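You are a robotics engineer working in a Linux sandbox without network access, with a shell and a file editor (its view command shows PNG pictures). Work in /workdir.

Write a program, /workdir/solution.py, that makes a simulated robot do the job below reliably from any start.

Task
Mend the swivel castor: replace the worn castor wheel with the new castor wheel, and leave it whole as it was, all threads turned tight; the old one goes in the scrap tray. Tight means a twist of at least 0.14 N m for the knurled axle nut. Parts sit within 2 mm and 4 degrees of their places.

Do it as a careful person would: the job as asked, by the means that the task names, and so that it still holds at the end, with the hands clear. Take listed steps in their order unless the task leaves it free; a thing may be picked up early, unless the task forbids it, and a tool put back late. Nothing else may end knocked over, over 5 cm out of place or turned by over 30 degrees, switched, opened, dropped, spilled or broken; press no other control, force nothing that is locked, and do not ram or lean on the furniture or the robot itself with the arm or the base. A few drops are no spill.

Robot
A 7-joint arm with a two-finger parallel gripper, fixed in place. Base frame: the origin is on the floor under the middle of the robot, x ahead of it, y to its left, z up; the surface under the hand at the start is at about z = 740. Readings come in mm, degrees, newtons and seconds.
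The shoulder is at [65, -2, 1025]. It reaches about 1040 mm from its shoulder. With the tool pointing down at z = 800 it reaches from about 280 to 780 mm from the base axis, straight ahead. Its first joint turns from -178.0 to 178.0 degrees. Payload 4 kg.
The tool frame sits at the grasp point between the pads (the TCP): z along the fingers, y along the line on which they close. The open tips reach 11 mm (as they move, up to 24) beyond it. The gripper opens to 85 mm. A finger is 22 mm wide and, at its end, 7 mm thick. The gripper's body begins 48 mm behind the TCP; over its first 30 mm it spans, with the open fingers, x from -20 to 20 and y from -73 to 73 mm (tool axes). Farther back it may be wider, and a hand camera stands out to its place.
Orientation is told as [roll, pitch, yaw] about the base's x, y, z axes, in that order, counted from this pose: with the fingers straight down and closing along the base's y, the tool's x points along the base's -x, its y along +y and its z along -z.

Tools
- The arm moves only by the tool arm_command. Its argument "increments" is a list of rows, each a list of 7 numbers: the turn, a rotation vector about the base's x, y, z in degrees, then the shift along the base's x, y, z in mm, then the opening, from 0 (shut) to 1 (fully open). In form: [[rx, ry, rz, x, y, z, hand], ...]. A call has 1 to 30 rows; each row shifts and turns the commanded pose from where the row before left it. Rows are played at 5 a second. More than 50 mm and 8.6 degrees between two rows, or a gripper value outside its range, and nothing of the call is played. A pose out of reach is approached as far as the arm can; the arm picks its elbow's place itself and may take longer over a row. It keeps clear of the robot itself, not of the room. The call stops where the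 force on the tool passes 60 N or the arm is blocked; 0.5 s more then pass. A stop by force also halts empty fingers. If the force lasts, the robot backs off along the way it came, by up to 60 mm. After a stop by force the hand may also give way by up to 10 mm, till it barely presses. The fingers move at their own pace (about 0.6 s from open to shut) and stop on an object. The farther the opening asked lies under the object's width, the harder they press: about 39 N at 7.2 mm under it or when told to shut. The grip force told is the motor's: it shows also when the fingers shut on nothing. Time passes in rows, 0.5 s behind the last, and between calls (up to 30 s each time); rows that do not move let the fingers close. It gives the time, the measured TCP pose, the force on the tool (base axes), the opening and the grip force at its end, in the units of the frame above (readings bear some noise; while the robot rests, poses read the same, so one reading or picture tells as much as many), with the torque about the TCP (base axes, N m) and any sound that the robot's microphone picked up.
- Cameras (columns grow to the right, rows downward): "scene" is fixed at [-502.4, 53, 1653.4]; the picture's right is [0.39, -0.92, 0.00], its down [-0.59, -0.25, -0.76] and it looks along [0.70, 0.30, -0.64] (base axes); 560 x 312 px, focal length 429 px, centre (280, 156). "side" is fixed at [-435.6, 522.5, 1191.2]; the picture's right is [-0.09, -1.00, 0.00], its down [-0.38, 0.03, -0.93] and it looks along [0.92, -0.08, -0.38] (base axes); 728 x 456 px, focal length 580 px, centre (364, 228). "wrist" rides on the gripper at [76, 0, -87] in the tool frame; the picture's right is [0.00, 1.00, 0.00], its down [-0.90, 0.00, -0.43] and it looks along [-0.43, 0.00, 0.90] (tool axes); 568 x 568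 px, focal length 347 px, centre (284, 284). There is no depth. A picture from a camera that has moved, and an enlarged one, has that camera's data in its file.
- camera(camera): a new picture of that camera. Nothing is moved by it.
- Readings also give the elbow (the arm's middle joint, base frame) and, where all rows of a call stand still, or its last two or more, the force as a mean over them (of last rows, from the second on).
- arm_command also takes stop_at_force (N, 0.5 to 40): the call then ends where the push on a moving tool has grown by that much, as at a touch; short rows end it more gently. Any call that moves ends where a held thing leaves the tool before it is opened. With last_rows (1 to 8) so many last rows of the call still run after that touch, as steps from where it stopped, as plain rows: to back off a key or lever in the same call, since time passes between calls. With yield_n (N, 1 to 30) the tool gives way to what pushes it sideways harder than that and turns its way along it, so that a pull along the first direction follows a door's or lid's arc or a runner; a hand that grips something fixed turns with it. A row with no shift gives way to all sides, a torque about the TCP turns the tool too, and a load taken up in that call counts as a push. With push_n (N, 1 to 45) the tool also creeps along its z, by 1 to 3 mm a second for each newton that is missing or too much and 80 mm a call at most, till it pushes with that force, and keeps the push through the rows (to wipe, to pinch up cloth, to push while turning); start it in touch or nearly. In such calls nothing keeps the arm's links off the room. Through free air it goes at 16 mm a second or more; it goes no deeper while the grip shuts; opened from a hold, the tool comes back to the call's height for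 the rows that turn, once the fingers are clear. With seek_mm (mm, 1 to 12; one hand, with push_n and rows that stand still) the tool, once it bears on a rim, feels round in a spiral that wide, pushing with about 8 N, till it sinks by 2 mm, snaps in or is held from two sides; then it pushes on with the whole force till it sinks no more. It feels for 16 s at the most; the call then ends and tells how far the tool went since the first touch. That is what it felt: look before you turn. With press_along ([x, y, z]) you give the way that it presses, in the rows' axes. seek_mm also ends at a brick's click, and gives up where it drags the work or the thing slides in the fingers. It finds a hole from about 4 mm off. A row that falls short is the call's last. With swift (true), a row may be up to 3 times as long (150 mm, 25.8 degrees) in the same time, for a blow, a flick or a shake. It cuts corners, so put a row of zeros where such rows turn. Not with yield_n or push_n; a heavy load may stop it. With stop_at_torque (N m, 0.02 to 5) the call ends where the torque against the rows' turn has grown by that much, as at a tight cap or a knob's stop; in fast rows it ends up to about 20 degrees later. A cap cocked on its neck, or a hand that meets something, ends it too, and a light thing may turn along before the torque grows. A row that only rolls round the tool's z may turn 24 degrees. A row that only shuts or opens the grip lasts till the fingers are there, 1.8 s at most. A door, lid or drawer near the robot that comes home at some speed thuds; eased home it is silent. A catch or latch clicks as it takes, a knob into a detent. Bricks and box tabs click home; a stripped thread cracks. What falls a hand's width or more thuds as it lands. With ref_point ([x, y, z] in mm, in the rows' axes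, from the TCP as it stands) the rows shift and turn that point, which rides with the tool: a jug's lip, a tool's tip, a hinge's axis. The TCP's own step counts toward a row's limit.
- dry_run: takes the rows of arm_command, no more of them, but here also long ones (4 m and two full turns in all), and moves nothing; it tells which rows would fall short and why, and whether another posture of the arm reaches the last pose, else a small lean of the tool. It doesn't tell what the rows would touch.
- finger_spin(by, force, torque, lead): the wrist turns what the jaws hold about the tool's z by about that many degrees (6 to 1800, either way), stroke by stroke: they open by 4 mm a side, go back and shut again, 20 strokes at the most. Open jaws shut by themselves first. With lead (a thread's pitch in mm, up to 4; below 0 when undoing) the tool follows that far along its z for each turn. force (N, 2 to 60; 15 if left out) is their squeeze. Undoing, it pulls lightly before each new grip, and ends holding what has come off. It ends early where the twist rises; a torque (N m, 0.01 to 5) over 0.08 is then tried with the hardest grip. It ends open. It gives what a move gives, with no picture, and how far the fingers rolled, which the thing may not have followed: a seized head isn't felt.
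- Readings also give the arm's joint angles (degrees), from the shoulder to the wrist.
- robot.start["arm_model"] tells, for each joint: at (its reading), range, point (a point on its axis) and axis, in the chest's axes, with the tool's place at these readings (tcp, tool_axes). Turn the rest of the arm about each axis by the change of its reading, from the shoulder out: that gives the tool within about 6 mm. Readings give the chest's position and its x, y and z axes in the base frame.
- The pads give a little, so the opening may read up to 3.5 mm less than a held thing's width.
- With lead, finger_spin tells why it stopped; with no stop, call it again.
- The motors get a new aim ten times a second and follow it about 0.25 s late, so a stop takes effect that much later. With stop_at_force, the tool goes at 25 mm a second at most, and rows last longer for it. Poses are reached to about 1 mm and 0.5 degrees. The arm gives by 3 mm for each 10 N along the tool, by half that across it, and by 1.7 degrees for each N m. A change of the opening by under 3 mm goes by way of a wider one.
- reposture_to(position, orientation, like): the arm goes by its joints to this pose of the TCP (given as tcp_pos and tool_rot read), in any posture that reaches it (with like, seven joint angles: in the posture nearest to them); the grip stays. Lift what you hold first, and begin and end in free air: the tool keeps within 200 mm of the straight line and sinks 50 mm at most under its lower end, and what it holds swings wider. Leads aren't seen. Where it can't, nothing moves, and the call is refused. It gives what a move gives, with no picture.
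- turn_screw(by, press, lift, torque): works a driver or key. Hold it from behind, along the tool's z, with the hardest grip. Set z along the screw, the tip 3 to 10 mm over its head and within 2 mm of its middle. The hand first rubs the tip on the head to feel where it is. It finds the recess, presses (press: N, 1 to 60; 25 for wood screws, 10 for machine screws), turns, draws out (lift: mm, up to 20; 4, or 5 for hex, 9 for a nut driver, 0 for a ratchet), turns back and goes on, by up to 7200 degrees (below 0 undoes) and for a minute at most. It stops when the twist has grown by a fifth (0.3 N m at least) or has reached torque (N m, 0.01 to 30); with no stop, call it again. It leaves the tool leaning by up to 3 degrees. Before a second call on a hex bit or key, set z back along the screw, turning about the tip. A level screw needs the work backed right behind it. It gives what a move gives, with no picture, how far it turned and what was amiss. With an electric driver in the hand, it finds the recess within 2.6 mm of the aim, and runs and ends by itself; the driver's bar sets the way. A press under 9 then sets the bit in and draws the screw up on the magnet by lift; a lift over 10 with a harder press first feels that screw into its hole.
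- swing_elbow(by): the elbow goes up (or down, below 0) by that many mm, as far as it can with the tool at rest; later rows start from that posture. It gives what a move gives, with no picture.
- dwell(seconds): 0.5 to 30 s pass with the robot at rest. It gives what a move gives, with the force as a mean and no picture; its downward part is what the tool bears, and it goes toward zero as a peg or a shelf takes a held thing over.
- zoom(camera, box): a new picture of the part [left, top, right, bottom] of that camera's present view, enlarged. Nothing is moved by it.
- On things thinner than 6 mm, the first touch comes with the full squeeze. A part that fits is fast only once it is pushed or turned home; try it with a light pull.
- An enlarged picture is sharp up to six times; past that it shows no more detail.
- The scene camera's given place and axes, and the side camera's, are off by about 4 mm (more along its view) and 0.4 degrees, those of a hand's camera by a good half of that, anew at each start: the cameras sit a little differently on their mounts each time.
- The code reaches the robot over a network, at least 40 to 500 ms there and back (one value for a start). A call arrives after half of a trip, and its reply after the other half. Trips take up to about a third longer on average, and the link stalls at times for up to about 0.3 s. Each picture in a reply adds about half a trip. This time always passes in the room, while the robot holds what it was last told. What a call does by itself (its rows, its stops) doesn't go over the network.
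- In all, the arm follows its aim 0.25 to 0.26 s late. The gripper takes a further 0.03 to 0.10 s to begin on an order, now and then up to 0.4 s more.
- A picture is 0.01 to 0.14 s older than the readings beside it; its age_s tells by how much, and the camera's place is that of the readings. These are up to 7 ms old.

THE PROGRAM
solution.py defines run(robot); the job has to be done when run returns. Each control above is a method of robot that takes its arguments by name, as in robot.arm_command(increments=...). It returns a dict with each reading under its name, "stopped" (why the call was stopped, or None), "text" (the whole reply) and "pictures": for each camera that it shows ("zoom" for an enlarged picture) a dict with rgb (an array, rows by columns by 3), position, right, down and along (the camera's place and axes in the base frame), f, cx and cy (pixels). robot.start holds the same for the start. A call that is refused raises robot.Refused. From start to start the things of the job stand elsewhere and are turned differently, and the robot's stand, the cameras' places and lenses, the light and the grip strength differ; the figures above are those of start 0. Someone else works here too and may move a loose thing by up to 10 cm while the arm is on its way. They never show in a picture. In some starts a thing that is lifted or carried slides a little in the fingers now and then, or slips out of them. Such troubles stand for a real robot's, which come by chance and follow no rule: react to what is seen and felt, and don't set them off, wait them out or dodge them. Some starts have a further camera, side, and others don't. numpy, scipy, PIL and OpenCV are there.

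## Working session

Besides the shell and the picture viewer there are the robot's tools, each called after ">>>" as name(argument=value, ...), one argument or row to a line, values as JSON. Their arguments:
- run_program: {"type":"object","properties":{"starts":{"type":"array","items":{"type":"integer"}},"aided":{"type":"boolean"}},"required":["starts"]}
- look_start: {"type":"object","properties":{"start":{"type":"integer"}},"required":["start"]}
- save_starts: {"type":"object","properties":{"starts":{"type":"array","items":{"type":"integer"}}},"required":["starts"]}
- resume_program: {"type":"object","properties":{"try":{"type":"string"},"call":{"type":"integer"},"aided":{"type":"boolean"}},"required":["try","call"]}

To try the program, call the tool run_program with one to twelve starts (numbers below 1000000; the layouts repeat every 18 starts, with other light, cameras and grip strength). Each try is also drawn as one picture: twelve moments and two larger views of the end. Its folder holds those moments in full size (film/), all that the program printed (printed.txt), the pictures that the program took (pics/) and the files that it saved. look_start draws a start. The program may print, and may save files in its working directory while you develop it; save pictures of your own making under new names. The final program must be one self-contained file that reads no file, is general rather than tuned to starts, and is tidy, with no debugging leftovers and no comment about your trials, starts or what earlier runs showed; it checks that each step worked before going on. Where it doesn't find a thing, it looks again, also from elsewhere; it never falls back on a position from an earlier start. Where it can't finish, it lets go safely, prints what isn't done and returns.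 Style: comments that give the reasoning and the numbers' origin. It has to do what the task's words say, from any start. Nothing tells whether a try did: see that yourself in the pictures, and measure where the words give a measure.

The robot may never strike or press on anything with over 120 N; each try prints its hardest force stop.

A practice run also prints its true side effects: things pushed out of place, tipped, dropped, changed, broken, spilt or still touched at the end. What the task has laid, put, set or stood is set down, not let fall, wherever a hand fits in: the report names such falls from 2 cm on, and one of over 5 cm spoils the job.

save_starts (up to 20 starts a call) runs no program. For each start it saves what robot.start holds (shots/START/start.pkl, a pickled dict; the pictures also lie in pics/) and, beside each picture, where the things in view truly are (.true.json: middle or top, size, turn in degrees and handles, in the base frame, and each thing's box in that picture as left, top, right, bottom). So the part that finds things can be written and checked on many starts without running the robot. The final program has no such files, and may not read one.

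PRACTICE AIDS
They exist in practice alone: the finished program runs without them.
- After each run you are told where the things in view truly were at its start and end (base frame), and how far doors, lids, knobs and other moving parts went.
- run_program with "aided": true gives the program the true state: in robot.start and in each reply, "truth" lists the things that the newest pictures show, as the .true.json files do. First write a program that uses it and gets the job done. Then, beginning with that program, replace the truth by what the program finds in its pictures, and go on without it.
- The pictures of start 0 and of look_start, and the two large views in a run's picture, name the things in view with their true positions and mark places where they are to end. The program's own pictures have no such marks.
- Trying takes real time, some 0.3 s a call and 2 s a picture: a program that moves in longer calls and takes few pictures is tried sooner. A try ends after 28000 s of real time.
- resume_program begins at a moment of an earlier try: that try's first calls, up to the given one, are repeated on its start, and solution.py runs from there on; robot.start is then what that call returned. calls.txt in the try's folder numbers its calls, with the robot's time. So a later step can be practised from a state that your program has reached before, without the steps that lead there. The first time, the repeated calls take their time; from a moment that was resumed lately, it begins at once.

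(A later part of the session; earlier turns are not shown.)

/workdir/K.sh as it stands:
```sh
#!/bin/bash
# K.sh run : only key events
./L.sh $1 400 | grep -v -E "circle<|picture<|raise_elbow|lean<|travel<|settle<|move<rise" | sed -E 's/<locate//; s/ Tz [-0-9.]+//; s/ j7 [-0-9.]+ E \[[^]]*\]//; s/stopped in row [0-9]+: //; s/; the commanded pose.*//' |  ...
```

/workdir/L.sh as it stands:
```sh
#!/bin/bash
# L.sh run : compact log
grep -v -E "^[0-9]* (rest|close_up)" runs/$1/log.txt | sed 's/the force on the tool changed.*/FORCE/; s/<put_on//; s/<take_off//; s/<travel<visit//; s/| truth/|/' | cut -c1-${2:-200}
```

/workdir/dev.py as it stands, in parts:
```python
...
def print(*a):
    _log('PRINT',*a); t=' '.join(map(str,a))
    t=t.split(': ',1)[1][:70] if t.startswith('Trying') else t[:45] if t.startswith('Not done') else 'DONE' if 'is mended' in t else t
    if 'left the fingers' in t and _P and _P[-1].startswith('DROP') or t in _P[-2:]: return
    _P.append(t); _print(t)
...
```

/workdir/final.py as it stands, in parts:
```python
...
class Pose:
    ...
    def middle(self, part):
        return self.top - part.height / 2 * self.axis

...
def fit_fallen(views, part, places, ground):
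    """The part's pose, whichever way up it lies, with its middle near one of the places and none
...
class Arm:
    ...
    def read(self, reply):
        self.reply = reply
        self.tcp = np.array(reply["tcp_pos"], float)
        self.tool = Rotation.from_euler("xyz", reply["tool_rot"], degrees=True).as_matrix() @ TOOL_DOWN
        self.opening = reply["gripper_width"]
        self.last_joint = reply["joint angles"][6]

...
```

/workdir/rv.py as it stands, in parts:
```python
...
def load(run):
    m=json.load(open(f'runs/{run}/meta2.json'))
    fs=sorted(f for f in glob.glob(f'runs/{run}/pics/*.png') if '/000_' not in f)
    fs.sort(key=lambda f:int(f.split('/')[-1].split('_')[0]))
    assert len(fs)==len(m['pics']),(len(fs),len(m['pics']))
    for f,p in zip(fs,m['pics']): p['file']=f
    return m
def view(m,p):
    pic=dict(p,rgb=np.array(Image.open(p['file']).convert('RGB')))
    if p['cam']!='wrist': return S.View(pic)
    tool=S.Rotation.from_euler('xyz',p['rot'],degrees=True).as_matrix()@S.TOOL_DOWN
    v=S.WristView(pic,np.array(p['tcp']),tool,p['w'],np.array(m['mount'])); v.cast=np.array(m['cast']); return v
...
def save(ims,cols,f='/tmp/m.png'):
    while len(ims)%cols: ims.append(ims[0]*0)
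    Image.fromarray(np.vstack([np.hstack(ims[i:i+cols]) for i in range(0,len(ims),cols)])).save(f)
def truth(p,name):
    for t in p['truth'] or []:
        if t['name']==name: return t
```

>>> run_program(
  starts=[100,101,102,103,104,105,106,107,108,210],
  aided=true,
)

```text
start 100: the program ran to its end; ended at 1190 s after 543 calls; force stops 0; side effects: none; picture: runs/032_start100/film.png
truly, at the start (base frame, mm): new castor wheel middle [226.0, 527.0, 754.0], turned 110.0 degrees; thread guard middle [410.0, 481.0, 803.0], turned -45.0 degrees; hub cap middle [410.0, 481.0, 817.0], turned -45.0 degrees; worn castor wheel middle [410.0, 481.0, 783.0], turned -45.0 degrees; castor scrap top [615.0, 363.0, 744.0], turned -54.0 degrees
truly, at the end (base frame, mm): new castor wheel middle [410.0, 481.0, 783.0], turned 110.0 degrees; thread guard middle [411.0, 481.0, 803.0], turned -49.0 degrees; knurled axle nut middle [410.0, 481.0, 814.0], turned -49.0 degrees; hub cap middle [410.0, 481.0, 817.0], turned -46.0 degrees; worn castor wheel middle [610.0, 365.0, 758.0], turned -45.0 degrees; castor scrap top [615.0, 363.0, 744.0], turned -54.0 degrees; scrap tray middle [615.0, 363.0, 756.0], turned -54.0 degrees; castor leaflet middle [684.0, 633.0, 873.0], turned -51.0 degrees; purple gift box middle [159.0, 732.0, 757.0], turned -45.0 degrees
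DROP take off the axle nut r 110 z [740.0, 752.0] tilt 0
DROP fit the bearing r 70 z [740.0, 753.0] tilt 180
DROP fit the axle nut r 74 z [740.0, 752.0] tilt 0
The nut holds 0.22 N m.
DONE
calls 537 clock 1189.7 grip 24.5

start 101: the program ran to its end; ended at 1811 s after 823 calls; force stops 0; side effects: none; picture: runs/032_start101/film.png
truly, at the start (base frame, mm): new castor wheel middle [619.0, 137.0, 754.0], turned 28.0 degrees; thread guard middle [630.0, 0.0, 803.0], turned -90.0 degrees; hub cap middle [630.0, 0.0, 817.0], turned -90.0 degrees; worn castor wheel middle [630.0, 0.0, 783.0], turned -90.0 degrees; castor scrap top [659.0, -221.0, 744.0], turned -102.0 degrees; purple gift box middle [630.0, 355.0, 757.0], turned -90.0 degrees
truly, at the end (base frame, mm): new castor wheel middle [630.0, 0.0, 783.0], turned 28.0 degrees; thread guard middle [631.0, 0.0, 803.0], turned -91.0 degrees; knurled axle nut middle [630.0, 0.0, 814.0], turned -100.0 degrees; hub cap middle [630.0, 0.0, 817.0], turned -2.0 degrees; worn castor wheel middle [661.0, -214.0, 758.0], turned -161.0 degrees; castor scrap top [659.0, -221.0, 744.0], turned -102.0 degrees; castor leaflet middle [906.0, -2.0, 873.0], turned -91.0 degrees; scrap tray middle [659.0, -221.0, 756.0], turned -102.0 degrees; purple gift box middle [630.0, 355.0, 757.0], turned -90.0 degrees
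DROP take off the bearing None
the jaws shut to 0 mm, which is not the bearing.
DROP put the worn wheel in the scrap tray r 61 z [742.0, 840.0] tilt 46
The nut holds 0.21 N m.
DROP fit the hub cap r 31 z [795.0, 827.0] tilt 21
DONE
calls 817 clock 1810.6 grip 36.6

start 102: the program ran to its end; ended at 3720 s after 1814 calls; force stops 0; side effects: none; picture: runs/032_start102/film.png
truly, at the start (base frame, mm): new castor wheel middle [642.0, 100.0, 754.0], turned 166.0 degrees; thread guard middle [680.0, -50.0, 803.0], turned -90.0 degrees; hub cap middle [680.0, -50.0, 817.0], turned -90.0 degrees; worn castor wheel middle [680.0, -50.0, 783.0], turned -90.0 degrees; castor scrap top [648.0, -251.0, 744.0], turned -101.0 degrees; scrap tray middle [648.0, -251.0, 756.0], turned -101.0 degrees
truly, at the end (base frame, mm): new castor wheel middle [642.0, 100.0, 754.0], turned 166.0 degrees; wheel bearing middle [546.0, -141.0, 747.0], turned 143.0 degrees; thread guard middle [584.0, 15.0, 745.0], turned 138.0 degrees; knurled axle nut middle [730.0, 52.0, 746.0], turned 70.0 degrees; hub cap middle [582.0, -114.0, 749.0], turned -88.0 degrees; worn castor wheel middle [726.0, 211.0, 780.0], turned -151.0 degrees; castor scrap top [648.0, -251.0, 744.0], turned -101.0 degrees; purple gift box middle [680.0, 313.0, 757.0], turned -89.0 degrees; castor leaflet middle [984.0, -32.0, 873.0], turned -89.0 degrees; scrap tray middle [648.0, -251.0, 756.0], turned -101.0 degrees
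DROP take off the hub cap r 105 z [740.0, 757.0] tilt 180
DROP take off the thread guard r 59 z [726.0, 825.0] tilt 76
the hand met something.
the jaws shut to 34 mm, which is not the thread guard.
no free spot for the worn wheel.
Not done: put the worn wheel in the scrap tra
calls 1810 clock 3719.9 grip 33.4

start 103: the program ran to its end; ended at 1279 s after 590 calls; force stops 0; side effects: none; picture: runs/032_start103/film.png
truly, at the start (base frame, mm): new castor wheel middle [612.0, 202.0, 754.0], turned -72.0 degrees; thread guard middle [630.0, 50.0, 803.0], turned -90.0 degrees; hub cap middle [630.0, 50.0, 817.0], turned -90.0 degrees; worn castor wheel middle [630.0, 50.0, 783.0], turned -90.0 degrees; castor scrap top [728.0, -164.0, 744.0], turned -73.0 degrees; scrap tray middle [728.0, -164.0, 756.0], turned -73.0 degrees
truly, at the end (base frame, mm): new castor wheel middle [630.0, 50.0, 783.0], turned -70.0 degrees; wheel bearing middle [630.0, 50.0, 798.0], turned -47.0 degrees; thread guard middle [630.0, 50.0, 803.0], turned -91.0 degrees; knurled axle nut middle [630.0, 50.0, 814.0], turned 86.0 degrees; hub cap middle [630.0, 50.0, 817.0], turned -60.0 degrees; worn castor wheel middle [729.0, -165.0, 758.0], turned -100.0 degrees; castor scrap top [727.0, -164.0, 744.0], turned -73.0 degrees; scrap tray middle [727.0, -164.0, 756.0], turned -73.0 degrees; castor leaflet middle [943.0, 80.0, 873.0], turned -92.0 degrees; purple gift box middle [630.0, 405.0, 757.0], turned -90.0 degrees
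DROP take off the bearing r 289 z [740.0, 753.0] tilt 0
DROP put the worn wheel in the scrap tray r 0 z [769.0, 797.0] tilt 0
DROP fit the new wheel r 66 z [736.0, 791.0] tilt 13
The nut holds 0.28 N m.
DONE
calls 584 clock 1278.8 grip 30.5

start 104: the program ran to its end; ended at 1773 s after 866 calls; force stops 0; side effects: none; picture: runs/032_start104/film.png
truly, at the start (base frame, mm): new castor wheel middle [643.0, 105.0, 754.0], turned 49.0 degrees; thread guard middle [630.0, -50.0, 803.0], turned -90.0 degrees; hub cap middle [630.0, -50.0, 817.0], turned -90.0 degrees; worn castor wheel middle [630.0, -50.0, 783.0], turned -90.0 degrees; castor scrap top [682.0, -250.0, 744.0], turned -65.0 degrees
truly, at the end (base frame, mm): new castor wheel middle [631.0, -49.0, 783.0], turned 47.0 degrees; thread guard middle [629.0, -50.0, 803.0], turned -105.0 degrees; knurled axle nut middle [630.0, -50.0, 814.0], turned 102.0 degrees; hub cap middle [630.0, -50.0, 817.0], turned -61.0 degrees; worn castor wheel middle [680.0, -244.0, 758.0], turned -88.0 degrees; castor scrap top [681.0, -250.0, 744.0], turned -65.0 degrees; scrap tray middle [681.0, -250.0, 756.0], turned -65.0 degrees; castor leaflet middle [926.0, -16.0, 873.0], turned -88.0 degrees; purple gift box middle [630.0, 305.0, 757.0], turned -90.0 degrees
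DROP fit the bearing r 95 z [740.0, 753.0] tilt 0
DROP fit the thread guard r 110 z [740.0, 750.0] tilt 0
the axle nut has moved.
DROP fit the axle nut r 56 z [740.0, 752.0] tilt 0
The nut holds 0.20 N m.
DROP fit the hub cap r 105 z [740.0, 757.0] tilt 180
DONE
calls 858 clock 1772.5 grip 39.4

start 105: the program ran to its end; ended at 2298 s after 1219 calls; force stops 0; side effects: castor nut on the floor; picture: runs/032_start105/film.png
truly, at the start (base frame, mm): new castor wheel middle [589.0, 210.0, 754.0], turned 6.0 degrees; thread guard middle [630.0, 50.0, 803.0], turned -90.0 degrees; hub cap middle [630.0, 50.0, 817.0], turned -90.0 degrees; worn castor wheel middle [630.0, 50.0, 783.0], turned -90.0 degrees; castor scrap top [692.0, -189.0, 744.0], turned -93.0 degrees
truly, at the end (base frame, mm): new castor wheel middle [589.0, 210.0, 754.0], turned 6.0 degrees; thread guard middle [630.0, 50.0, 803.0], turned -90.0 degrees; hub cap middle [542.0, -21.0, 749.0], turned -90.0 degrees; worn castor wheel middle [630.0, 50.0, 783.0], turned -90.0 degrees; castor scrap top [697.0, -191.0, 744.0], turned -93.0 degrees; scrap tray middle [697.0, -191.0, 756.0], turned -93.0 degrees; castor leaflet middle [877.0, 156.0, 873.0], turned -87.0 degrees
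the axle nut has left the fingers.
the axle nut is out of reach.
the hand met something.
Not done: take off the axle nut; take off the
calls 1219 clock 2298.1 grip 33.0

start 106: the program ran to its end; ended at 1668 s after 739 calls; force stops 0; side effects: none; picture: runs/032_start106/film.png
truly, at the start (base frame, mm): new castor wheel middle [551.0, 188.0, 754.0], turned 110.0 degrees; thread guard middle [580.0, 50.0, 803.0], turned -90.0 degrees; hub cap middle [580.0, 50.0, 817.0], turned -90.0 degrees; worn castor wheel middle [580.0, 50.0, 783.0], turned -90.0 degrees; castor scrap top [609.0, -152.0, 744.0], turned -111.0 degrees
truly, at the end (base frame, mm): new castor wheel middle [580.0, 51.0, 783.0], turned 111.0 degrees; wheel bearing middle [580.0, 51.0, 798.0], turned -101.0 degrees; thread guard middle [580.0, 50.0, 803.0], turned -85.0 degrees; knurled axle nut middle [580.0, 50.0, 814.0], turned 86.0 degrees; hub cap middle [580.0, 50.0, 817.0], turned -94.0 degrees; worn castor wheel middle [610.0, -147.0, 758.0], turned -90.0 degrees; castor scrap top [609.0, -152.0, 744.0], turned -111.0 degrees; scrap tray middle [609.0, -152.0, 756.0], turned -111.0 degrees; castor leaflet middle [859.0, 156.0, 873.0], turned -84.0 degrees; purple gift box middle [580.0, 405.0, 757.0], turned -90.0 degrees
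DROP take off the hub cap r 202 z [740.0, 757.0] tilt 0
DROP take off the axle nut r 32 z [797.0, 812.0] tilt 6
DROP take off the bearing r 28 z [791.0, 812.0] tilt 13
DROP fit the thread guard r 80 z [740.0, 759.0] tilt 8
The nut holds 0.20 N m.
DONE
calls 731 clock 1668.3 grip 22.6

start 107: the program ran to its end; ended at 1723 s after 879 calls; force stops 0; side effects: none; picture: runs/032_start107/film.png
truly, at the start (base frame, mm): new castor wheel middle [520.0, 66.0, 754.0], turned -115.0 degrees; thread guard middle [630.0, -50.0, 803.0], turned -90.0 degrees; hub cap middle [630.0, -50.0, 817.0], turned -90.0 degrees; worn castor wheel middle [630.0, -50.0, 783.0], turned -90.0 degrees; castor scrap top [610.0, -261.0, 744.0], turned -102.0 degrees; purple gift box middle [630.0, 305.0, 757.0], turned -90.0 degrees
truly, at the end (base frame, mm): new castor wheel middle [630.0, -50.0, 783.0], turned -111.0 degrees; thread guard middle [631.0, -50.0, 803.0], turned -91.0 degrees; knurled axle nut middle [630.0, -50.0, 814.0], turned -23.0 degrees; hub cap middle [630.0, -50.0, 817.0], turned -111.0 degrees; worn castor wheel middle [612.0, -256.0, 758.0], turned -82.0 degrees; castor scrap top [610.0, -261.0, 744.0], turned -102.0 degrees; scrap tray middle [610.0, -261.0, 756.0], turned -102.0 degrees; castor leaflet middle [908.0, 4.0, 873.0], turned -89.0 degrees; purple gift box middle [630.0, 305.0, 757.0], turned -90.0 degrees
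the axle nut has left the fingers.
the worn wheel has left the fingers.
the arm stopped short: stopped in row 2: the arm was blocked (hand on 
the arm stopped short: stopped in row 3: the arm was blocked (hand on 
the arm stopped short: stopped in row 4: the arm was blocked (hand on 
the arm stopped short: stopped in row 6: the arm was blocked (hand on 
the arm stopped short: stopped in row 3: the arm was blocked (hand on 
the arm stopped short: stopped in row 4: the arm was blocked (hand on 
the arm stopped short: stopped in row 3: the held thing left the tool;
DROP fit the bearing r 76 z [740.0, 753.0] tilt 180
DROP fit the thread guard r 42 z [785.0, 820.0] tilt 15
the nut slides past the thread without taking; it will be turned over.
The nut holds 0.21 N m.
DROP fit the hub cap r 66 z [738.0, 768.0] tilt 17
DONE
calls 873 clock 1722.6 grip 39.5

start 108: the program ran to its end; ended at 2175 s after 1109 calls; force stops 0; side effects: none; picture: runs/032_start108/film.png
truly, at the start (base frame, mm): new castor wheel middle [143.0, 557.0, 754.0], turned -125.0 degrees; thread guard middle [300.0, 480.0, 803.0], turned 0.0 degrees; hub cap middle [300.0, 480.0, 817.0], turned 0.0 degrees; worn castor wheel middle [300.0, 480.0, 783.0], turned 0.0 degrees; castor scrap top [507.0, 436.0, 744.0], turned 19.0 degrees; purple gift box middle [-55.0, 480.0, 757.0], turned 0.0 degrees; pink gift box middle [-255.0, 408.0, 757.0], turned 0.0 degrees
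truly, at the end (base frame, mm): new castor wheel middle [301.0, 480.0, 783.0], turned -98.0 degrees; thread guard middle [301.0, 480.0, 803.0], turned -58.0 degrees; knurled axle nut middle [300.0, 480.0, 814.0], turned -37.0 degrees; hub cap middle [300.0, 480.0, 817.0], turned -108.0 degrees; worn castor wheel middle [520.0, 440.0, 758.0], turned 8.0 degrees; scrap tray middle [523.0, 439.0, 756.0], turned 12.0 degrees; castor leaflet middle [407.0, 777.0, 873.0], turned 2.0 degrees; purple gift box middle [-55.0, 480.0, 757.0], turned 0.0 degrees
DROP take off the thread guard r 105 z [740.0, 750.0] tilt 180
DROP put the worn wheel in the scrap tray r 83 z [738.0, 784.0] tilt 9
DROP fit the new wheel r 64 z [734.0, 795.0] tilt 14
DROP fit the axle nut r 30 z [797.0, 812.0] tilt 7
The nut holds 0.22 N m.
DROP fit the hub cap r 70 z [740.0, 757.0] tilt 180
DONE
calls 1099 clock 2175.2 grip 40.6

start 210: the program ran to its end; ended at 1438 s after 662 calls; force stops 0; side effects: none; picture: runs/032_start210/film.png
truly, at the start (base frame, mm): new castor wheel middle [642.0, 100.0, 754.0], turned 166.0 degrees; thread guard middle [680.0, -50.0, 803.0], turned -90.0 degrees; hub cap middle [680.0, -50.0, 817.0], turned -90.0 degrees; worn castor wheel middle [680.0, -50.0, 783.0], turned -90.0 degrees; castor scrap top [649.0, -251.0, 744.0], turned -100.0 degrees; scrap tray middle [649.0, -251.0, 756.0], turned -100.0 degrees
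truly, at the end (base frame, mm): new castor wheel middle [681.0, -50.0, 783.0], turned 168.0 degrees; thread guard middle [681.0, -50.0, 803.0], turned -95.0 degrees; knurled axle nut middle [680.0, -50.0, 814.0], turned 129.0 degrees; hub cap middle [680.0, -50.0, 817.0], turned -85.0 degrees; worn castor wheel middle [650.0, -245.0, 758.0], turned -90.0 degrees; castor scrap top [649.0, -251.0, 744.0], turned -100.0 degrees; scrap tray middle [649.0, -251.0, 756.0], turned -100.0 degrees; castor leaflet middle [984.0, -31.0, 873.0], turned -89.0 degrees; purple gift box middle [680.0, 305.0, 757.0], turned -90.0 degrees
DROP take off the axle nut r 116 z [740.0, 752.0] tilt 0
DROP take off the thread guard r 119 z [740.0, 750.0] tilt 180
the hand met something.
DROP fit the thread guard r 42 z [787.0, 817.0] tilt 15
The nut holds 0.20 N m.
DROP fit the hub cap r 65 z [740.0, 757.0] tilt 0
DONE
calls 654 clock 1438.3 grip 34.5
```

```bash
cd /workdir; ./K.sh 032_start105 190 | awk '/spin<unscrew/{f=1} f' | head -60
```

```text
111 spin<unscrew<pick 242.2 [628.9, 49.9, 837.5] [0.2, -0.5, 15.5] F [0.0, -0.1, -0.1] w 34.3 0.1 ['fingers rolled: -820.0', 'strokes: 6']
112 spin<unscrew<pick 309.9 [631.5, 50.7, 839.5] [0.4, 0.0, 15.4] F [-0.53, -0.03, 0.05] w 34.3 0.1 ['fingers rolled: -720.0', 'strokes: 5']
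113 spin<unscrew<pick 376.8 [629.0, 49.9, 847.8] [-0.1, 0.2, 15.4] F [-0.8, 0.7, -0.9] w 22.0 32.6 ['fingers rolled: -720.0', 'strokes: 5', 'stopped: it has come off its thread and is still 
114 jaws<seize<pick 378.1 [628.9, 49.9, 847.7] [-0.1, 0.2, 15.4] F [-0.07, -0.18, -0.36] w 22.0 32.7 
115 move<pick 381.4 [630.8, 50.4, 852.7] [-0.1, -0.1, -84.3] F [0.3, 0.1, 0.2] w 22.0 32.9 
116 move<carry<set_down 383.8 [541.2, 122.1, 837.6] [-0.3, -0.2, -84.3] F [-0.6, -0.3, -1.0] w 0.0 23.4 ['the held thing left the tool
PRINT Trying to take off the axle nut: the axle nut has left the fingers.
      fallen axle nut sup 0.30 [303.81 -15.04 769.2 ] tilt 84 | [-109.0, -243.0, 6.0] 180 4s
      fallen axle nut sup 0.54 [ 747.28 -262.41  755.91] tilt 81 | [-109.0, -243.0, 6.0] 180 3s
      fallen axle nut sup 0.36 [607.71   8.78 781.11] tilt 68 | [-109.0, -243.0, 6.0] 180 3s
      fallen axle nut sup 0.35 [587.87  48.2  794.94] tilt 85 | [-109.0, -243.0, 6.0] 180 3s
      fallen axle nut sup 0.36 [588.24  54.43 800.95] tilt 85 | [-109.0, -243.0, 6.0] 180 3s
      fallen axle nut sup 0.39 [603.36  89.73 781.59] tilt 67 | [-109.0, -243.0, 6.0] 180 3s
      fallen axle nut sup 0.39 [609.95   7.65 784.3 ] tilt 69 | [-109.0, -243.0, 6.0] 180 3s
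      fallen axle nut sup 0.42 [632.19  46.55 802.25] tilt 31 | [-109.0, -243.0, 6.0] 180 3s
      fallen axle nut sup 0.45 [632.1   46.15 804.5 ] tilt 39 | [-109.0, -243.0, 6.0] 180 4s
      fallen axle nut sup 0.41 [602.38  89.23 781.49] tilt 67 | [-109.0, -243.0, 6.0] 180 3s
      fallen axle nut sup 0.39 [657.68  20.4  772.41] tilt 85 | [-109.0, -243.0, 6.0] 180 7s
      fallen axle nut sup 0.43 [631.88  46.12 804.71] tilt 41 | [-109.0, -243.0, 6.0] 180 9s
      fallen axle nut sup 0.41 [631.89  46.72 802.54] tilt 19 | [-109.0, -243.0, 6.0] 180 3s
      fallen axle nut sup 0.35 [653.74  86.76 763.33] tilt 90 | [-109.0, -243.0, 6.0] 180 3s
      fallen axle nut sup 0.39 [686.05  19.12 797.35] tilt 80 | [-109.0, -243.0, 6.0] 180 3s
      fallen axle nut sup 0.42 [674.29  43.35 784.85] tilt 80 | [-109.0, -243.0, 6.0] 180 3s
      fallen axle nut sup 0.42 [674.79  51.39 788.34] tilt 74 | [-109.0, -243.0, 6.0] 180 3s
      fallen axle nut sup 0.37 [653.4   87.25 762.81] tilt 90 | [-109.0, -243.0, 6.0] 180 3s
      fallen axle nut sup 0.57 [ 617.25 -237.6   755.07] tilt 88 | [-109.0, -243.0, 6.0] 180 9s
      fallen axle nut sup 0.40 [914.52 343.25 767.48] tilt 85 | [-109.0, -243.0, 6.0] 180 8s
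      fallen axle nut sup 0.49 [685.47  32.76 772.4 ] tilt 82 | [-109.0, -243.0, 6.0] 180 9s
      fallen axle nut sup 0.53 [ 637.3  -250.18  769.37] tilt 74 | [-109.0, -243.0, 6.0] 180 3s
      fallen axle nut sup 0.54 [ 638.82 -115.04  752.14] tilt 89 | [-109.0, -243.0, 6.0] 180 5s
      fallen axle nut sup 0.49 [811.   304.64 807.24] tilt 14 | [-109.0, -243.0, 6.0] 180 8s
      fallen axle nut sup 0.39 [ 418.23 -129.14  827.7 ] tilt 79 | [-109.0, -243.0, 6.0] 180 9s
      fallen axle nut sup 0.57 [ 753.67 -121.97  751.86] tilt 85 | [-109.0, -243.0, 6.0] 180 4s
      fallen axle nut sup 0.53 [ 767.1  -213.97  750.1 ] tilt 77 | [-109.0, -243.0, 6.0] 180 4s
      fallen axle nut sup 0.57 [ 637.69 -115.97  749.85] tilt 87 | [-109.0, -243.0, 6.0] 180 8s
      grip False [ 623.98 -232.48  775.12] z [-0.31 -0.24 -0.92] x [ 0.95 -0.11 -0.29] lean 23 w 22 cost 454.0 crowd 177.4
PRINT Trying to take off the axle nut: the axle nut is out of reach.
      fallen axle nut sup 0.50 [686.02  30.85 765.6 ] tilt 86 | [-109.0, -243.0, 6.0] 180 2s
      fallen axle nut sup 0.55 [ 748.47 -262.61  755.55] tilt 81 | [-109.0, -243.0, 6.0] 180 4s
      fallen axle nut sup 0.36 [608.62   9.18 783.12] tilt 67 | [-109.0, -243.0, 6.0] 180 4s
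      fallen axle nut sup 0.36 [590.45  35.62 795.72] tilt 84 | [-109.0, -243.0, 6.0] 180 5s
      fallen axle nut sup 0.35 [588.29  53.66 800.85] tilt 84 | [-109.0, -243.0, 6.0] 180 7s
      fallen axle nut sup 0.42 [602.53  89.56 781.02] tilt 67 | [-109.0, -243.0, 6.0] 180 5s
      fallen axle nut sup 0.39 [606.4   11.54 784.62] tilt 67 | [-109.0, -243.0, 6.0] 180 6s
      fallen axle nut sup 0.42 [631.83  46.92 803.11] tilt 33 | [-109.0, -243.0, 6.0] 180 8s
      fallen axle nut sup 0.40 [630.    48.72 808.33] tilt 23 | [-109.0, -243.0, 6.0] 180 9s
      fallen axle nut sup 0.40 [602.68  89.15 782.03] tilt 67 | [-109.0, -243.0, 6.0] 180 5s
      fallen axle nut sup 0.39 [655.15  17.28 771.87] tilt 90 | [-109.0, -243.0, 6.0] 180 3s
      fallen axle nut sup 0.42 [632.07  46.26 804.65] tilt 38 | [-109.0, -243.0, 6.0] 180 3s
      fallen axle nut sup 0.42 [631.97  47.28 803.11] tilt 30 | [-109.0, -243.0, 6.0] 180 3s
      fallen axle nut sup 0.35 [653.55  86.92 762.5 ] tilt 89 | [-109.0, -243.0, 6.0] 180 7s
      fallen axle nut sup 0.41 [661.34  23.76 770.54] tilt 89 | [-109.0, -243.0, 6.0] 180 7s
      fallen axle nut sup 0.44 [675.68  42.26 785.96] tilt 71 | [-109.0, -243.0, 6.0] 180 9s
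      fallen axle nut sup 0.48 [674.5   51.42 789.21] tilt 73 | [-109.0, -243.0, 6.0] 180 9s
      fallen axle nut sup 0.35 [654.33  85.45 763.24] tilt 88 | [-109.0, -243.0, 6.0] 180 9s
      fallen axle nut sup 0.55 [ 621.09 -242.16  769.9 ] tilt 88 | [-109.0, -243.0, 6.0] 180 6s
      fallen axle nut sup 0.40 [909.62 344.1  769.7 ] tilt 81 | [-109.0, -243.0, 6.0] 180 5s
      fallen axle nut sup 0.31 [303.35 -17.32 768.91] tilt 70 | [-109.0, -243.0, 6.0] 180 6s
      fallen axle nut sup 0.45 [ 720.49 -260.2   750.98] tilt 76 | [-109.0, -243.0, 6.0] 180 6s
      fallen axle nut sup 0.54 [ 766.68 -213.93  751.17] tilt 79 | [-109.0, -243.0, 6.0] 180 8s
```

```bash
cd /workdir && ./L.sh 032_start107 330 | sed -E 's/ Tz [-0-9.]+//; s/; the commanded pose.*//' | grep -B7 -A16 -m1 "worn wheel has left"
```

```text
      sight worn wheel (1,) OK sup 0.70 [630.35 -49.27 797.01] tilt 0.0 | [630.0, -50.0, 783.0] [769.0, 797.0] 0
223 move<approach<pick<scrap 515.7 [629.1, -50.7, 809.8] [0.0, -0.1, -94.4] F [-0.5, 0.6, -0.1] w 43.8 0.0 j7 78.7 E [370 -88] 
224 move<settle<pick<scrap 516.5 [629.4, -50.7, 810.5] [0.1, -0.1, -94.4] F [-0.2, -0.5, -0.3] w 43.8 0.1 j7 78.7 E [370 -88] 
225 move<settle<pick<scrap 517.3 [629.8, -49.2, 809.2] [0.0, -0.1, -94.3] F [-0.1, 0.1, -0.3] w 43.8 0.1 j7 78.6 E [372 -85] 
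226 move<settle<pick<scrap 518.2 [629.9, -49.3, 809.5] [0.1, -0.1, -94.4] F [-0.1, 0.3, -0.3] w 43.8 0.1 j7 78.6 E [372 -89] 
227 jaws<seize<pick<scrap 519.6 [629.9, -50.0, 809.9] [0.1, -0.1, -94.3] F [-0.21, 0.12, 0.33] w 34.2 38.6 j7 78.7 E [372 -87] 
228 move<pick<scrap 522.4 [630.2, -49.5, 835.9] [-0.3, -0.1, -94.4] F [-1.2, -0.6, -0.1] w 7.6 38.8 j7 79.3 E [364 -87] ["stopped in row 11: FORCE
PRINT Trying to put the worn wheel in the scrap tray: the worn wheel has left the fingers.
229 move<rise<back_off 523.9 [630.7, -49.9, 836.2] [-2.3, 0.6, -94.5] F [0.6, 0.6, 0.1] w 7.6 38.3 j7 80.2 E [368 -90] ['stops so far: 1', 'stopped in row 2: the arm was blocked (hand on something outside)
PRINT Trying to clear the hand: the arm stopped short: stopped in row 2: the arm was blocked (hand on something outside)
230 move<rise<back_off 525.5 [631.3, -50.1, 836.5] [-3.9, 1.1, -94.9] F [3.4, 0.4, 0.1] w 7.6 38.6 j7 80.7 E [375 -90] ['stops so far: 2', 'stopped in row 2: the arm was blocked (hand on something outside)
PRINT Trying to clear the hand: the arm stopped short: stopped in row 2: the arm was blocked (hand on something outside)
231 move<rise<let_go 526.9 [633.0, -50.7, 836.8] [-8.5, 2.2, -95.7] F [1.4, -0.4, -0.4] w 7.9 38.5 j7 82.0 E [392 -95] ['stops so far: 3', 'stopped in row 3: the arm was blocked (hand on something outside)
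PRINT Trying to let go: the arm stopped short: stopped in row 3: the arm was blocked (hand on something outside)
232 move<rise<circle<leads<search<locate<scrap 528.9 [634.1, -51.1, 836.9] [-11.2, 3.2, -96.3] F [3.3, 1.1, 0.6] w 7.9 38.5 j7 82.8 E [401 -94] ['stops so far: 4', 'stopped in row 4: the arm was blocked (hand on something outside)
PRINT Trying to put the worn wheel in the scrap tray: the arm stopped short: stopped in row 4: the arm was blocked (hand on something outside)
233 move<rise<back_off 530.6 [634.9, -51.5, 836.9] [-13.2, 3.5, -96.7] F [2.4, 0.9, 0.0] w 7.9 39.0 j7 83.1 E [405 -93] ['stops so far: 5', 'stopped in row 3: the arm was blocked (hand on something outside)
PRINT Trying to clear the hand: the arm stopped short: stopped in row 3: the arm was blocked (hand on something outside)
234 move<rise<back_off 532.3 [635.4, -51.6, 837.0] [-14.8, 3.8, -97.3] F [3.7, 2.7, -0.4] w 7.9 39.1 j7 83.2 E [412 -96] ['stops so far: 6', 'stopped in row 3: the arm was blocked (hand on something outside)
PRINT Trying to clear the hand: the arm stopped short: stopped in row 3: the arm was blocked (hand on something outside)
235 move<rise<let_go 534.2 [637.0, -52.2, 837.1] [-18.5, 4.3, -98.4] F [1.7, 1.5, 0.8] w 7.9 38.7 j7 83.6 E [427 -91] ['stops so far: 7', 'stopped in row 6: the arm was blocked (hand on something outside)
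PRINT Trying to let go: the arm stopped short: stopped in row 6: the arm was blocked (hand on something outside)
236 move<rise<circle<leads<search<locate<scrap 536.2 [637.8, -52.3, 836.7] [-21.2, 4.5, -99.1] F [2.5, 1.4, -0.5] w 7.4 38.7 j7 83.8 E [439 -87] ['stops so far: 8', 'stopped in row 4: the arm was blocked (hand on something outside)
PRINT Trying to put the worn wheel in the scrap tray: the arm stopped short: stopped in row 4: the arm was blocked (hand on something outside)
```

```bash
cd /workdir && cat > /tmp/s.py <<'E'
import glob,re
for f in sorted(glob.glob('runs/*/log.txt')):
    L=open(f).read().split('\n')
    for i,l in enumerate(L):
        if l.startswith('PRINT') and 'left the fingers' in l and not any('DROP' in x for x in L[max(0,i-8):i]):
            mv=[x for x in L[max(0,i-8):i] if re.match(r'\d+ (move|jaws|spin)',x)]
            mv=mv[-1] if mv else ''
            fl=[x for x in L[i:i+150] if 'fallen' in x][:6]
            fl=max(fl,key=lambda x:x.split('sup ')[1][:4]) if fl else ''
            print(f.split('/')[1],l.split(': ')[1][4:-22],' '.join(mv.split()[1:6])[:70],'=>',fl.split('sup')[-1][:75])
E
python /tmp/s.py; ./K.sh 032_start102 170 | awk '/DROP take off the thread/{f=1} f' | grep -E "PRINT|fallen|grip" | head -24; ./K.sh 032_start102 170 | grep -m1 -A8 "worn wheel has left"
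```

```text
014_start0 axle nut move<set_down<take_off 345.6 [228.3, 391.5, 782.3] => 
014_start11 axle nut move<carry<set_down<take_off 322.3 [577.3, 44.1, 854.2] => 
017_start2 axle nut move<pick<take_off 325.1 [530.2, 0.1, 851.8] => 
025_start207 axle nut move<carry<set_down<take_off 355.7 [491.0, 123.5, 839.8] =>  0.88 [490.94 133.66 746.12] tilt 0 | truth [491.0, 134.0, 746.0] 0 3s
029_start104 bearing move<lean<rise<travel<retrieve<locate<put_on 1498.0 [484.4, 125.6, 885 => 
029_start106 worn wheel move<pick<scrap 654.6 [580.1, 49.8, 837.2] =>  0.82 [579.32  49.99 782.68] tilt 1 | truth [579.0, 50.0, 783.0] 0 11s
029_start106 bearing move<carry<put_on 830.7 [513.1, -60.5, 859.9] =>  0.58 [668.3  397.69 754.67] tilt 80 | truth [454.0, -85.0, 747.0] 180 3s
030_start100 worn wheel move<retrieve<locate<scrap 1115.7 [496.3, 429.1, 817.9] =>  0.82 [289.78 427.41 752.91] tilt 1 | truth [290.0, 427.0, 754.0] 0 17s
030_start104 hub cap move<carry<set_down<back_off 275.8 [585.5, -90.3, 858.4] =>  0.67 [580.   -81.94 751.93] tilt 168 | truth [580.0, -82.0, 753.0] 164 2s
030_start104 hub cap move<rise<travel<retrieve<locate<take_off 379.7 [628.5, -44.2, 852.8] =>  0.68 [580.24 -81.96 752.7 ] tilt 165 | truth [580.0, -82.0, 753.0] 164 2s
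030_start104 hub cap move<rise<travel<retrieve<locate<take_off 483.5 [622.9, -45.0, 837.4] =>  0.63 [579.73 -82.41 752.34] tilt 170 | truth [580.0, -82.0, 753.0] 164 5s
030_start104 hub cap move<carry<set_down<back_off 884.2 [629.3, -59.7, 844.9] =>  0.68 [579.97 -82.38 752.43] tilt 167 | truth [580.0, -82.0, 753.0] 164 3s
030_start104 hub cap move<rise<travel<retrieve<locate<take_off 1084.6 [631.0, -40.7, 875.2] =>  0.69 [579.99 -82.5  752.8 ] tilt 167 | truth [580.0, -82.0, 753.0] 164 2s
030_start104 hub cap move<rise<travel<retrieve<locate<take_off 1387.1 [624.7, -40.5, 868.5] =>  0.69 [580.43 -82.1  753.16] tilt 164 | truth [580.0, -82.0, 753.0] 164 2s
030_start104 hub cap move<carry<set_down<back_off 1869.5 [601.6, -78.1, 860.9] => 
030_start105 hub cap move<carry<set_down<back_off 3596.6 [630.9, 58.3, 861.9] =>  0.58 [804.68   8.44 788.17] tilt 34 | truth [961.0, -278.0, 17.0] 90 2s
030_start105 hub cap move<rise<travel<retrieve<locate<put_on 3692.5 [638.4, 48.5, 933.8] =>  0.58 [804.16   9.43 790.94] tilt 17 | truth [961.0, -278.0, 17.0] 90 2s
030_start105 hub cap move<rise<travel<retrieve<locate<put_on 3791.8 [620.4, 52.6, 838.2] =>  0.58 [804.03   8.01 791.48] tilt 20 | truth [961.0, -278.0, 17.0] 90 2s
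030_start105 hub cap move<rise<travel<retrieve<locate<put_on 3979.4 [629.9, 54.2, 871.1] =>  0.59 [804.58   9.51 791.55] tilt 31 | truth [961.0, -278.0, 17.0] 90 2s
030_start105 hub cap move<rise<travel<retrieve<locate<put_on 4253.3 [636.6, 43.1, 909.8] =>  0.58 [805.38   8.55 789.61] tilt 16 | truth [961.0, -278.0, 17.0] 90 2s
030_start105 hub cap move<rise<travel<retrieve<locate<put_on 4347.3 [634.6, 51.1, 913.5] =>  0.59 [804.38   7.8  789.5 ] tilt 26 | truth [961.0, -278.0, 17.0] 90 1s
030_start105 hub cap move<rise<travel<retrieve<locate<put_on 4542.1 [627.9, 53.3, 872.6] => 
030_start106 worn wheel move<pick<scrap 1042.5 [611.2, -148.1, 795.8] =>  0.43 [759.72 195.23 788.25] tilt 62 | truth [612.0, -148.0, 758.0] 0 10s
030_start107 hub cap move<lean<rise<travel<retrieve<locate<take_off 304.1 [714.3, 118.2, 91 =>  0.89 [ 509.75 -107.95  743.67] tilt 179 | truth [510.0, -108.0, 745.0] 180
032_start104 axle nut move<retrieve<locate<put_on 1189.1 [573.8, 48.7, 836.8] =>  0.90 [ 574.62 -139.51  748.56] tilt 180 | truth [575.0, -139.0, 749.0] 180
032_start105 axle nut move<carry<set_down<take_off 383.8 [541.2, 122.1, 837.6] =>  0.54 [ 747.28 -262.41  755.91] tilt 81 | truth [-109.0, -243.0, 6.0] 180 3
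032_start106 bearing move<carry<put_on 1047.5 [552.1, 67.2, 858.3] =>  0.57 [657.68 319.35 753.59] tilt 103 | truth [482.0, 112.0, 747.0] 0 3s
032_start107 axle nut move<carry<set_down<take_off 396.8 [543.1, -122.1, 809.5] =>  0.87 [ 451.63 -144.91  745.23] tilt 2 | truth [452.0, -145.0, 746.0] 180 4
032_start107 worn wheel move<pick<scrap 522.4 [630.2, -49.5, 835.9] =>  0.81 [629.76 -50.08 781.99] tilt 1 | truth [630.0, -50.0, 783.0] 0 14s
PRINT DROP take off the thread guard r 59 z [726.0, 825.0] tilt 76
PRINT Trying to take off the thread guard: the thread guard has left the fingers.
      fallen thread guard sup 0.39 [ 332.68 -129.03  773.61] tilt 90 | [630.0, -19.0, 775.0] 76 7s
      fallen thread guard sup 0.42 [755.27 -88.49 779.9 ] tilt 81 | [630.0, -19.0, 775.0] 76 7s
      fallen thread guard sup 0.58 [680.53 -50.12 795.71] tilt 172 | [630.0, -19.0, 775.0] 76 12s
      fallen thread guard sup 0.58 [680.51 -50.41 796.4 ] tilt 172 | [630.0, -19.0, 775.0] 76 4s
      fallen thread guard sup 0.58 [680.54 -50.32 796.11] tilt 172 | [630.0, -19.0, 775.0] 76 2s
      fallen thread guard sup 0.59 [680.44 -50.33 796.21] tilt 171 | [630.0, -19.0, 775.0] 76 2s
      fallen thread guard sup 0.38 [481.63 259.77 772.76] tilt 84 | [630.0, -19.0, 775.0] 76 4s
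      fallen thread guard sup 0.41 [906.01  19.23 777.47] tilt 74 | [630.0, -19.0, 775.0] 76 8s
      fallen thread guard sup 0.47 [ 879.14 -172.05  769.22] tilt 58 | [630.0, -19.0, 775.0] 76 7s
      fallen thread guard sup 0.32 [671.83 128.54 770.7 ] tilt 102 | [630.0, -19.0, 775.0] 76 3s
      fallen thread guard sup 0.37 [915.07 175.58 789.19] tilt 77 | [630.0, -19.0, 775.0] 76 4s
      fallen thread guard sup 0.43 [608.01 266.82 771.53] tilt 101 | [630.0, -19.0, 775.0] 76 8s
      fallen thread guard sup 0.39 [935.38 -34.43 799.81] tilt 96 | [630.0, -19.0, 775.0] 76 13s
      grip False [678.61 -51.46 812.64] z [ 0.56  0.34 -0.76] x [-0.65 -0.39 -0.65] lean 41 w 72 cost 109.4 crowd 0.0
      grip False [574.53 165.85 774.53] z [-0.45  0.74 -0.5 ] x [-0.26  0.43  0.87] lean 60 w 72 cost 87.8 crowd 0.0
PRINT Trying to take off the thread guard: the hand met something.
      fallen thread guard sup 0.39 [ 348.86 -130.23  780.64] tilt 89 | [631.0, -19.0, 775.0] 77 13s
      fallen thread guard sup 0.42 [750.3  -72.65 776.9 ] tilt 92 | [631.0, -19.0, 775.0] 77 7s
      fallen thread guard sup 0.57 [680.49 -50.39 796.1 ] tilt 171 | [631.0, -19.0, 775.0] 77 7s
      fallen thread guard sup 0.57 [680.55 -50.55 796.49] tilt 171 | [631.0, -19.0, 775.0] 77 8s
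      fallen thread guard sup 0.58 [680.47 -50.64 796.38] tilt 171 | [631.0, -19.0, 775.0] 77 5s
      fallen thread guard sup 0.57 [680.41 -50.59 797.03] tilt 171 | [631.0, -19.0, 775.0] 77 6s
```

View /workdir/runs/032_start102/map.png

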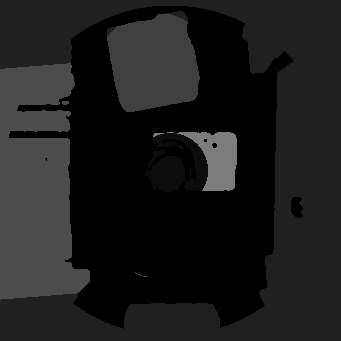

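```bash
cd /workdir && ./K.sh 032_start102 200 | awk '/DROP take off the thread/{f=1} f' | grep -E "PRINT|sup 0.[6-9].*s$|grip False|seize" | cut -c1-150 | head -44; cat > x1.py <<'E'
from rv import *
m=load('032_start102'); P=m['pics']
idx=[i for i,p in enumerate(P) if p.get('fallen',{}).get('part')=='thread guard']
i=idx[2]; vs=[view(m,p) for p in P[i-2:i+1]]
t=truth(P[i],'thread guard') or truth(P[i-1],'thread guard'); print(t)
c=np.array(t['centre'],float)
pose=S.fit_fallen(vs,S.GUARD,c+np.random.default_rng(0).uniform(-4,4,(2000,3)),740); print(pose,pose.tilt,pose.middle(S.GUARD))
save([cv2.resize(v.rgb,(400,400)) for v in vs],3)
E
python x1.py
```

```text
PRINT DROP take off the thread guard r 59 z [726.0, 825.0] tilt 76
PRINT Trying to take off the thread guard: the thread guard has left the fingers.
      grip False [678.61 -51.46 812.64] z [ 0.56  0.34 -0.76] x [-0.65 -0.39 -0.65] lean 41 w 72 cost 109.4 crowd 0.0
      grip False [574.53 165.85 774.53] z [-0.45  0.74 -0.5 ] x [-0.26  0.43  0.87] lean 60 w 72 cost 87.8 crowd 0.0
PRINT Trying to take off the thread guard: the hand met something.
      grip False [681.37 -50.22 813.12] z [ 0.39  0.2  -0.9 ] x [-0.8  -0.41 -0.44] lean 26 w 72 cost 115.6 crowd 0.0
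      grip False [573.66 165.11 776.31] z [-0.39  0.77 -0.5 ] x [-0.23  0.45  0.87] lean 60 w 72 cost 102.8 crowd 0.0
545 jaws<seize<retrieve 1142.1 [681.3, -49.3, 813.0] [0.0, -26.2, 27.2] F [-0.65, 0.09, 0.93] w 34.4 32.7 
546 jaws<seize<retrieve 1143.8 [682.8, -48.2, 811.5] [0.0, -26.3, 27.2] F [2.76, 1.2, -2.32] w 86.7 0.0 
PRINT Trying to take off the thread guard: the jaws shut to 34 mm, which is not the thread guard.
      grip False [675.91 -44.84 816.08] z [ 0.43 -0.37 -0.82] x [-0.72  0.41 -0.56] lean 35 w 35 cost 115.4 crowd 10.4
      grip False [717.53 145.95 780.27] z [ 0.02  0.87 -0.5 ] x [0.01 0.5  0.87] lean 60 w 35 cost 81.7 crowd 0.0
686 jaws<seize<retrieve 1377.0 [675.3, -45.2, 816.2] [-6.2, -34.0, -29.5] F [-0.8, 0.99, 0.6] w 34.0 33.0 
      fallen thread guard sup 0.89 [577.2   18.32 743.79] tilt 179 | [577.0, 18.0, 745.0] 180 3s
      grip False [576.08  23.71 763.71] z [-0.01  0.02 -1.  ] x [-0.22  0.97  0.02] lean 1 w 35 cost 118.4 crowd 1.8
      grip False [573.22 166.43 785.07] z [-0.42  0.8  -0.42] x [-0.2   0.37  0.91] lean 65 w 35 cost 132.3 crowd 0.0
PRINT Trying to take off the thread guard: the hand met something.
      fallen thread guard sup 0.88 [576.94  18.42 743.62] tilt 180 | [577.0, 18.0, 745.0] 180 4s
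      grip False [577.19  17.32 757.8 ] z [ 0.1  -0.48 -0.87] x [-0.18  0.85 -0.5 ] lean 30 w 72 cost 118.4 crowd 2.9
      grip False [717.28 151.88 774.86] z [ 0.05  0.86 -0.5 ] x [0.03 0.5  0.87] lean 60 w 72 cost 105.8 crowd 0.0
765 jaws<seize<retrieve 1516.8 [577.8, 18.3, 759.7] [0.0, -29.4, -78.1] F [0.29, 0.41, 3.05] w 70.8 32.7 
      fallen thread guard sup 0.83 [714.9  134.17 761.3 ] tilt 29 | [715.0, 134.0, 762.0] 29 3s
      grip False [715.43 135.48 776.27] z [ 0.14  0.34 -0.93] x [0.35 0.86 0.36] lean 21 w 35 cost 42.6 crowd 0.0
      grip False [561.35 -25.37 762.31] z [ 0.7  -0.09 -0.71] x [ 0.7  -0.09  0.71] lean 45 w 35 cost 16.0 crowd 0.0
PRINT Trying to take off the thread guard: the hand met something.
      fallen thread guard sup 0.82 [715.24 134.27 760.35] tilt 29 | [715.0, 134.0, 761.0] 29 2s
      grip False [717.69 139.72 782.15] z [ 0.01  0.02 -1.  ] x [-0.41 -0.91 -0.02] lean 1 w 35 cost 45.8 crowd 0.0
      grip False [580.74  12.02 766.92] z [ 0.32  0.39 -0.87] x [-0.55 -0.67 -0.5 ] lean 30 w 35 cost 6.3 crowd 0.0
843 jaws<seize<retrieve 1655.2 [718.1, 140.2, 784.0] [0.1, -1.4, 65.8] F [-0.38, -0.52, 2.09] w 34.8 32.8 
      fallen thread guard sup 0.87 [583.87  15.56 743.18] tilt 0 | [584.0, 15.0, 745.0] 0 3s
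      fallen bearing sup 0.79 [718.37 126.09 745.63] tilt 177 | [718.0, 126.0, 747.0] 180 3s
      grip False [713.22 121.47 766.18] z [ 0.4   0.32 -0.86] x [-0.73 -0.46 -0.51] lean 31 w 26 cost 113.7 crowd 0.0
      grip False [ 544.29 -145.69  765.86] z [-0.32 -0.63 -0.71] x [-0.32 -0.63  0.71] lean 45 w 26 cost 115.6 crowd 0.0
957 jaws<seize<retrieve 1876.5 [713.2, 121.0, 767.1] [3.2, -30.7, 32.4] F [-0.29, 0.29, 1.64] w 25.4 32.9 
      fallen bearing sup 0.89 [ 545.98 -140.85  745.95] tilt 1 | [546.0, -141.0, 747.0] 0 3s
      fallen worn wheel sup 0.76 [725.77 210.71 779.32] tilt 40 | [726.0, 211.0, 780.0] 40 6s
      grip False [726.42 194.77 800.88] z [-0.02  0.57 -0.82] x [-0.03  0.82  0.57] lean 35 w 34 cost 38.8 crowd 0.0
PRINT Trying to put the worn wheel in the scrap tray: no free spot for the worn wheel.
      fallen worn wheel sup 0.76 [725.46 210.98 778.99] tilt 39 | [726.0, 211.0, 780.0] 40 7s
      grip False [726.35 195.28 800.71] z [-0.03  0.56 -0.83] x [-0.05  0.82  0.57] lean 34 w 34 cost 38.7 crowd 0.0
PRINT Trying to put the worn wheel in the scrap tray: no free spot for the worn wheel.
      fallen worn wheel sup 0.75 [726.08 210.62 778.36] tilt 38 | [726.0, 211.0, 780.0] 40 6s
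      grip False [725.75 195.49 800.5 ] z [ 0.01  0.54 -0.84] x [0.02 0.84 0.54] lean 33 w 34 cost 38.4 crowd 0.0
PRINT Trying to put the worn wheel in the scrap tray: no free spot for the worn wheel.
{'name': 'thread guard', 'centre': [630.0, -19.0, 775.0], 'size': [72.0, 72.0, 10.0], 'yaw': -114.0, 'tilt': 76, 'foot_top_z': [726.0, 825.0]}
Pose(top=array([626.8 , -15.5 , 777.79]), axis=array([-0.81,  0.52,  0.26]), support=np.float64(0.6299523054530904)) 74.95344756298016 [630.86 -18.12 776.49]
```

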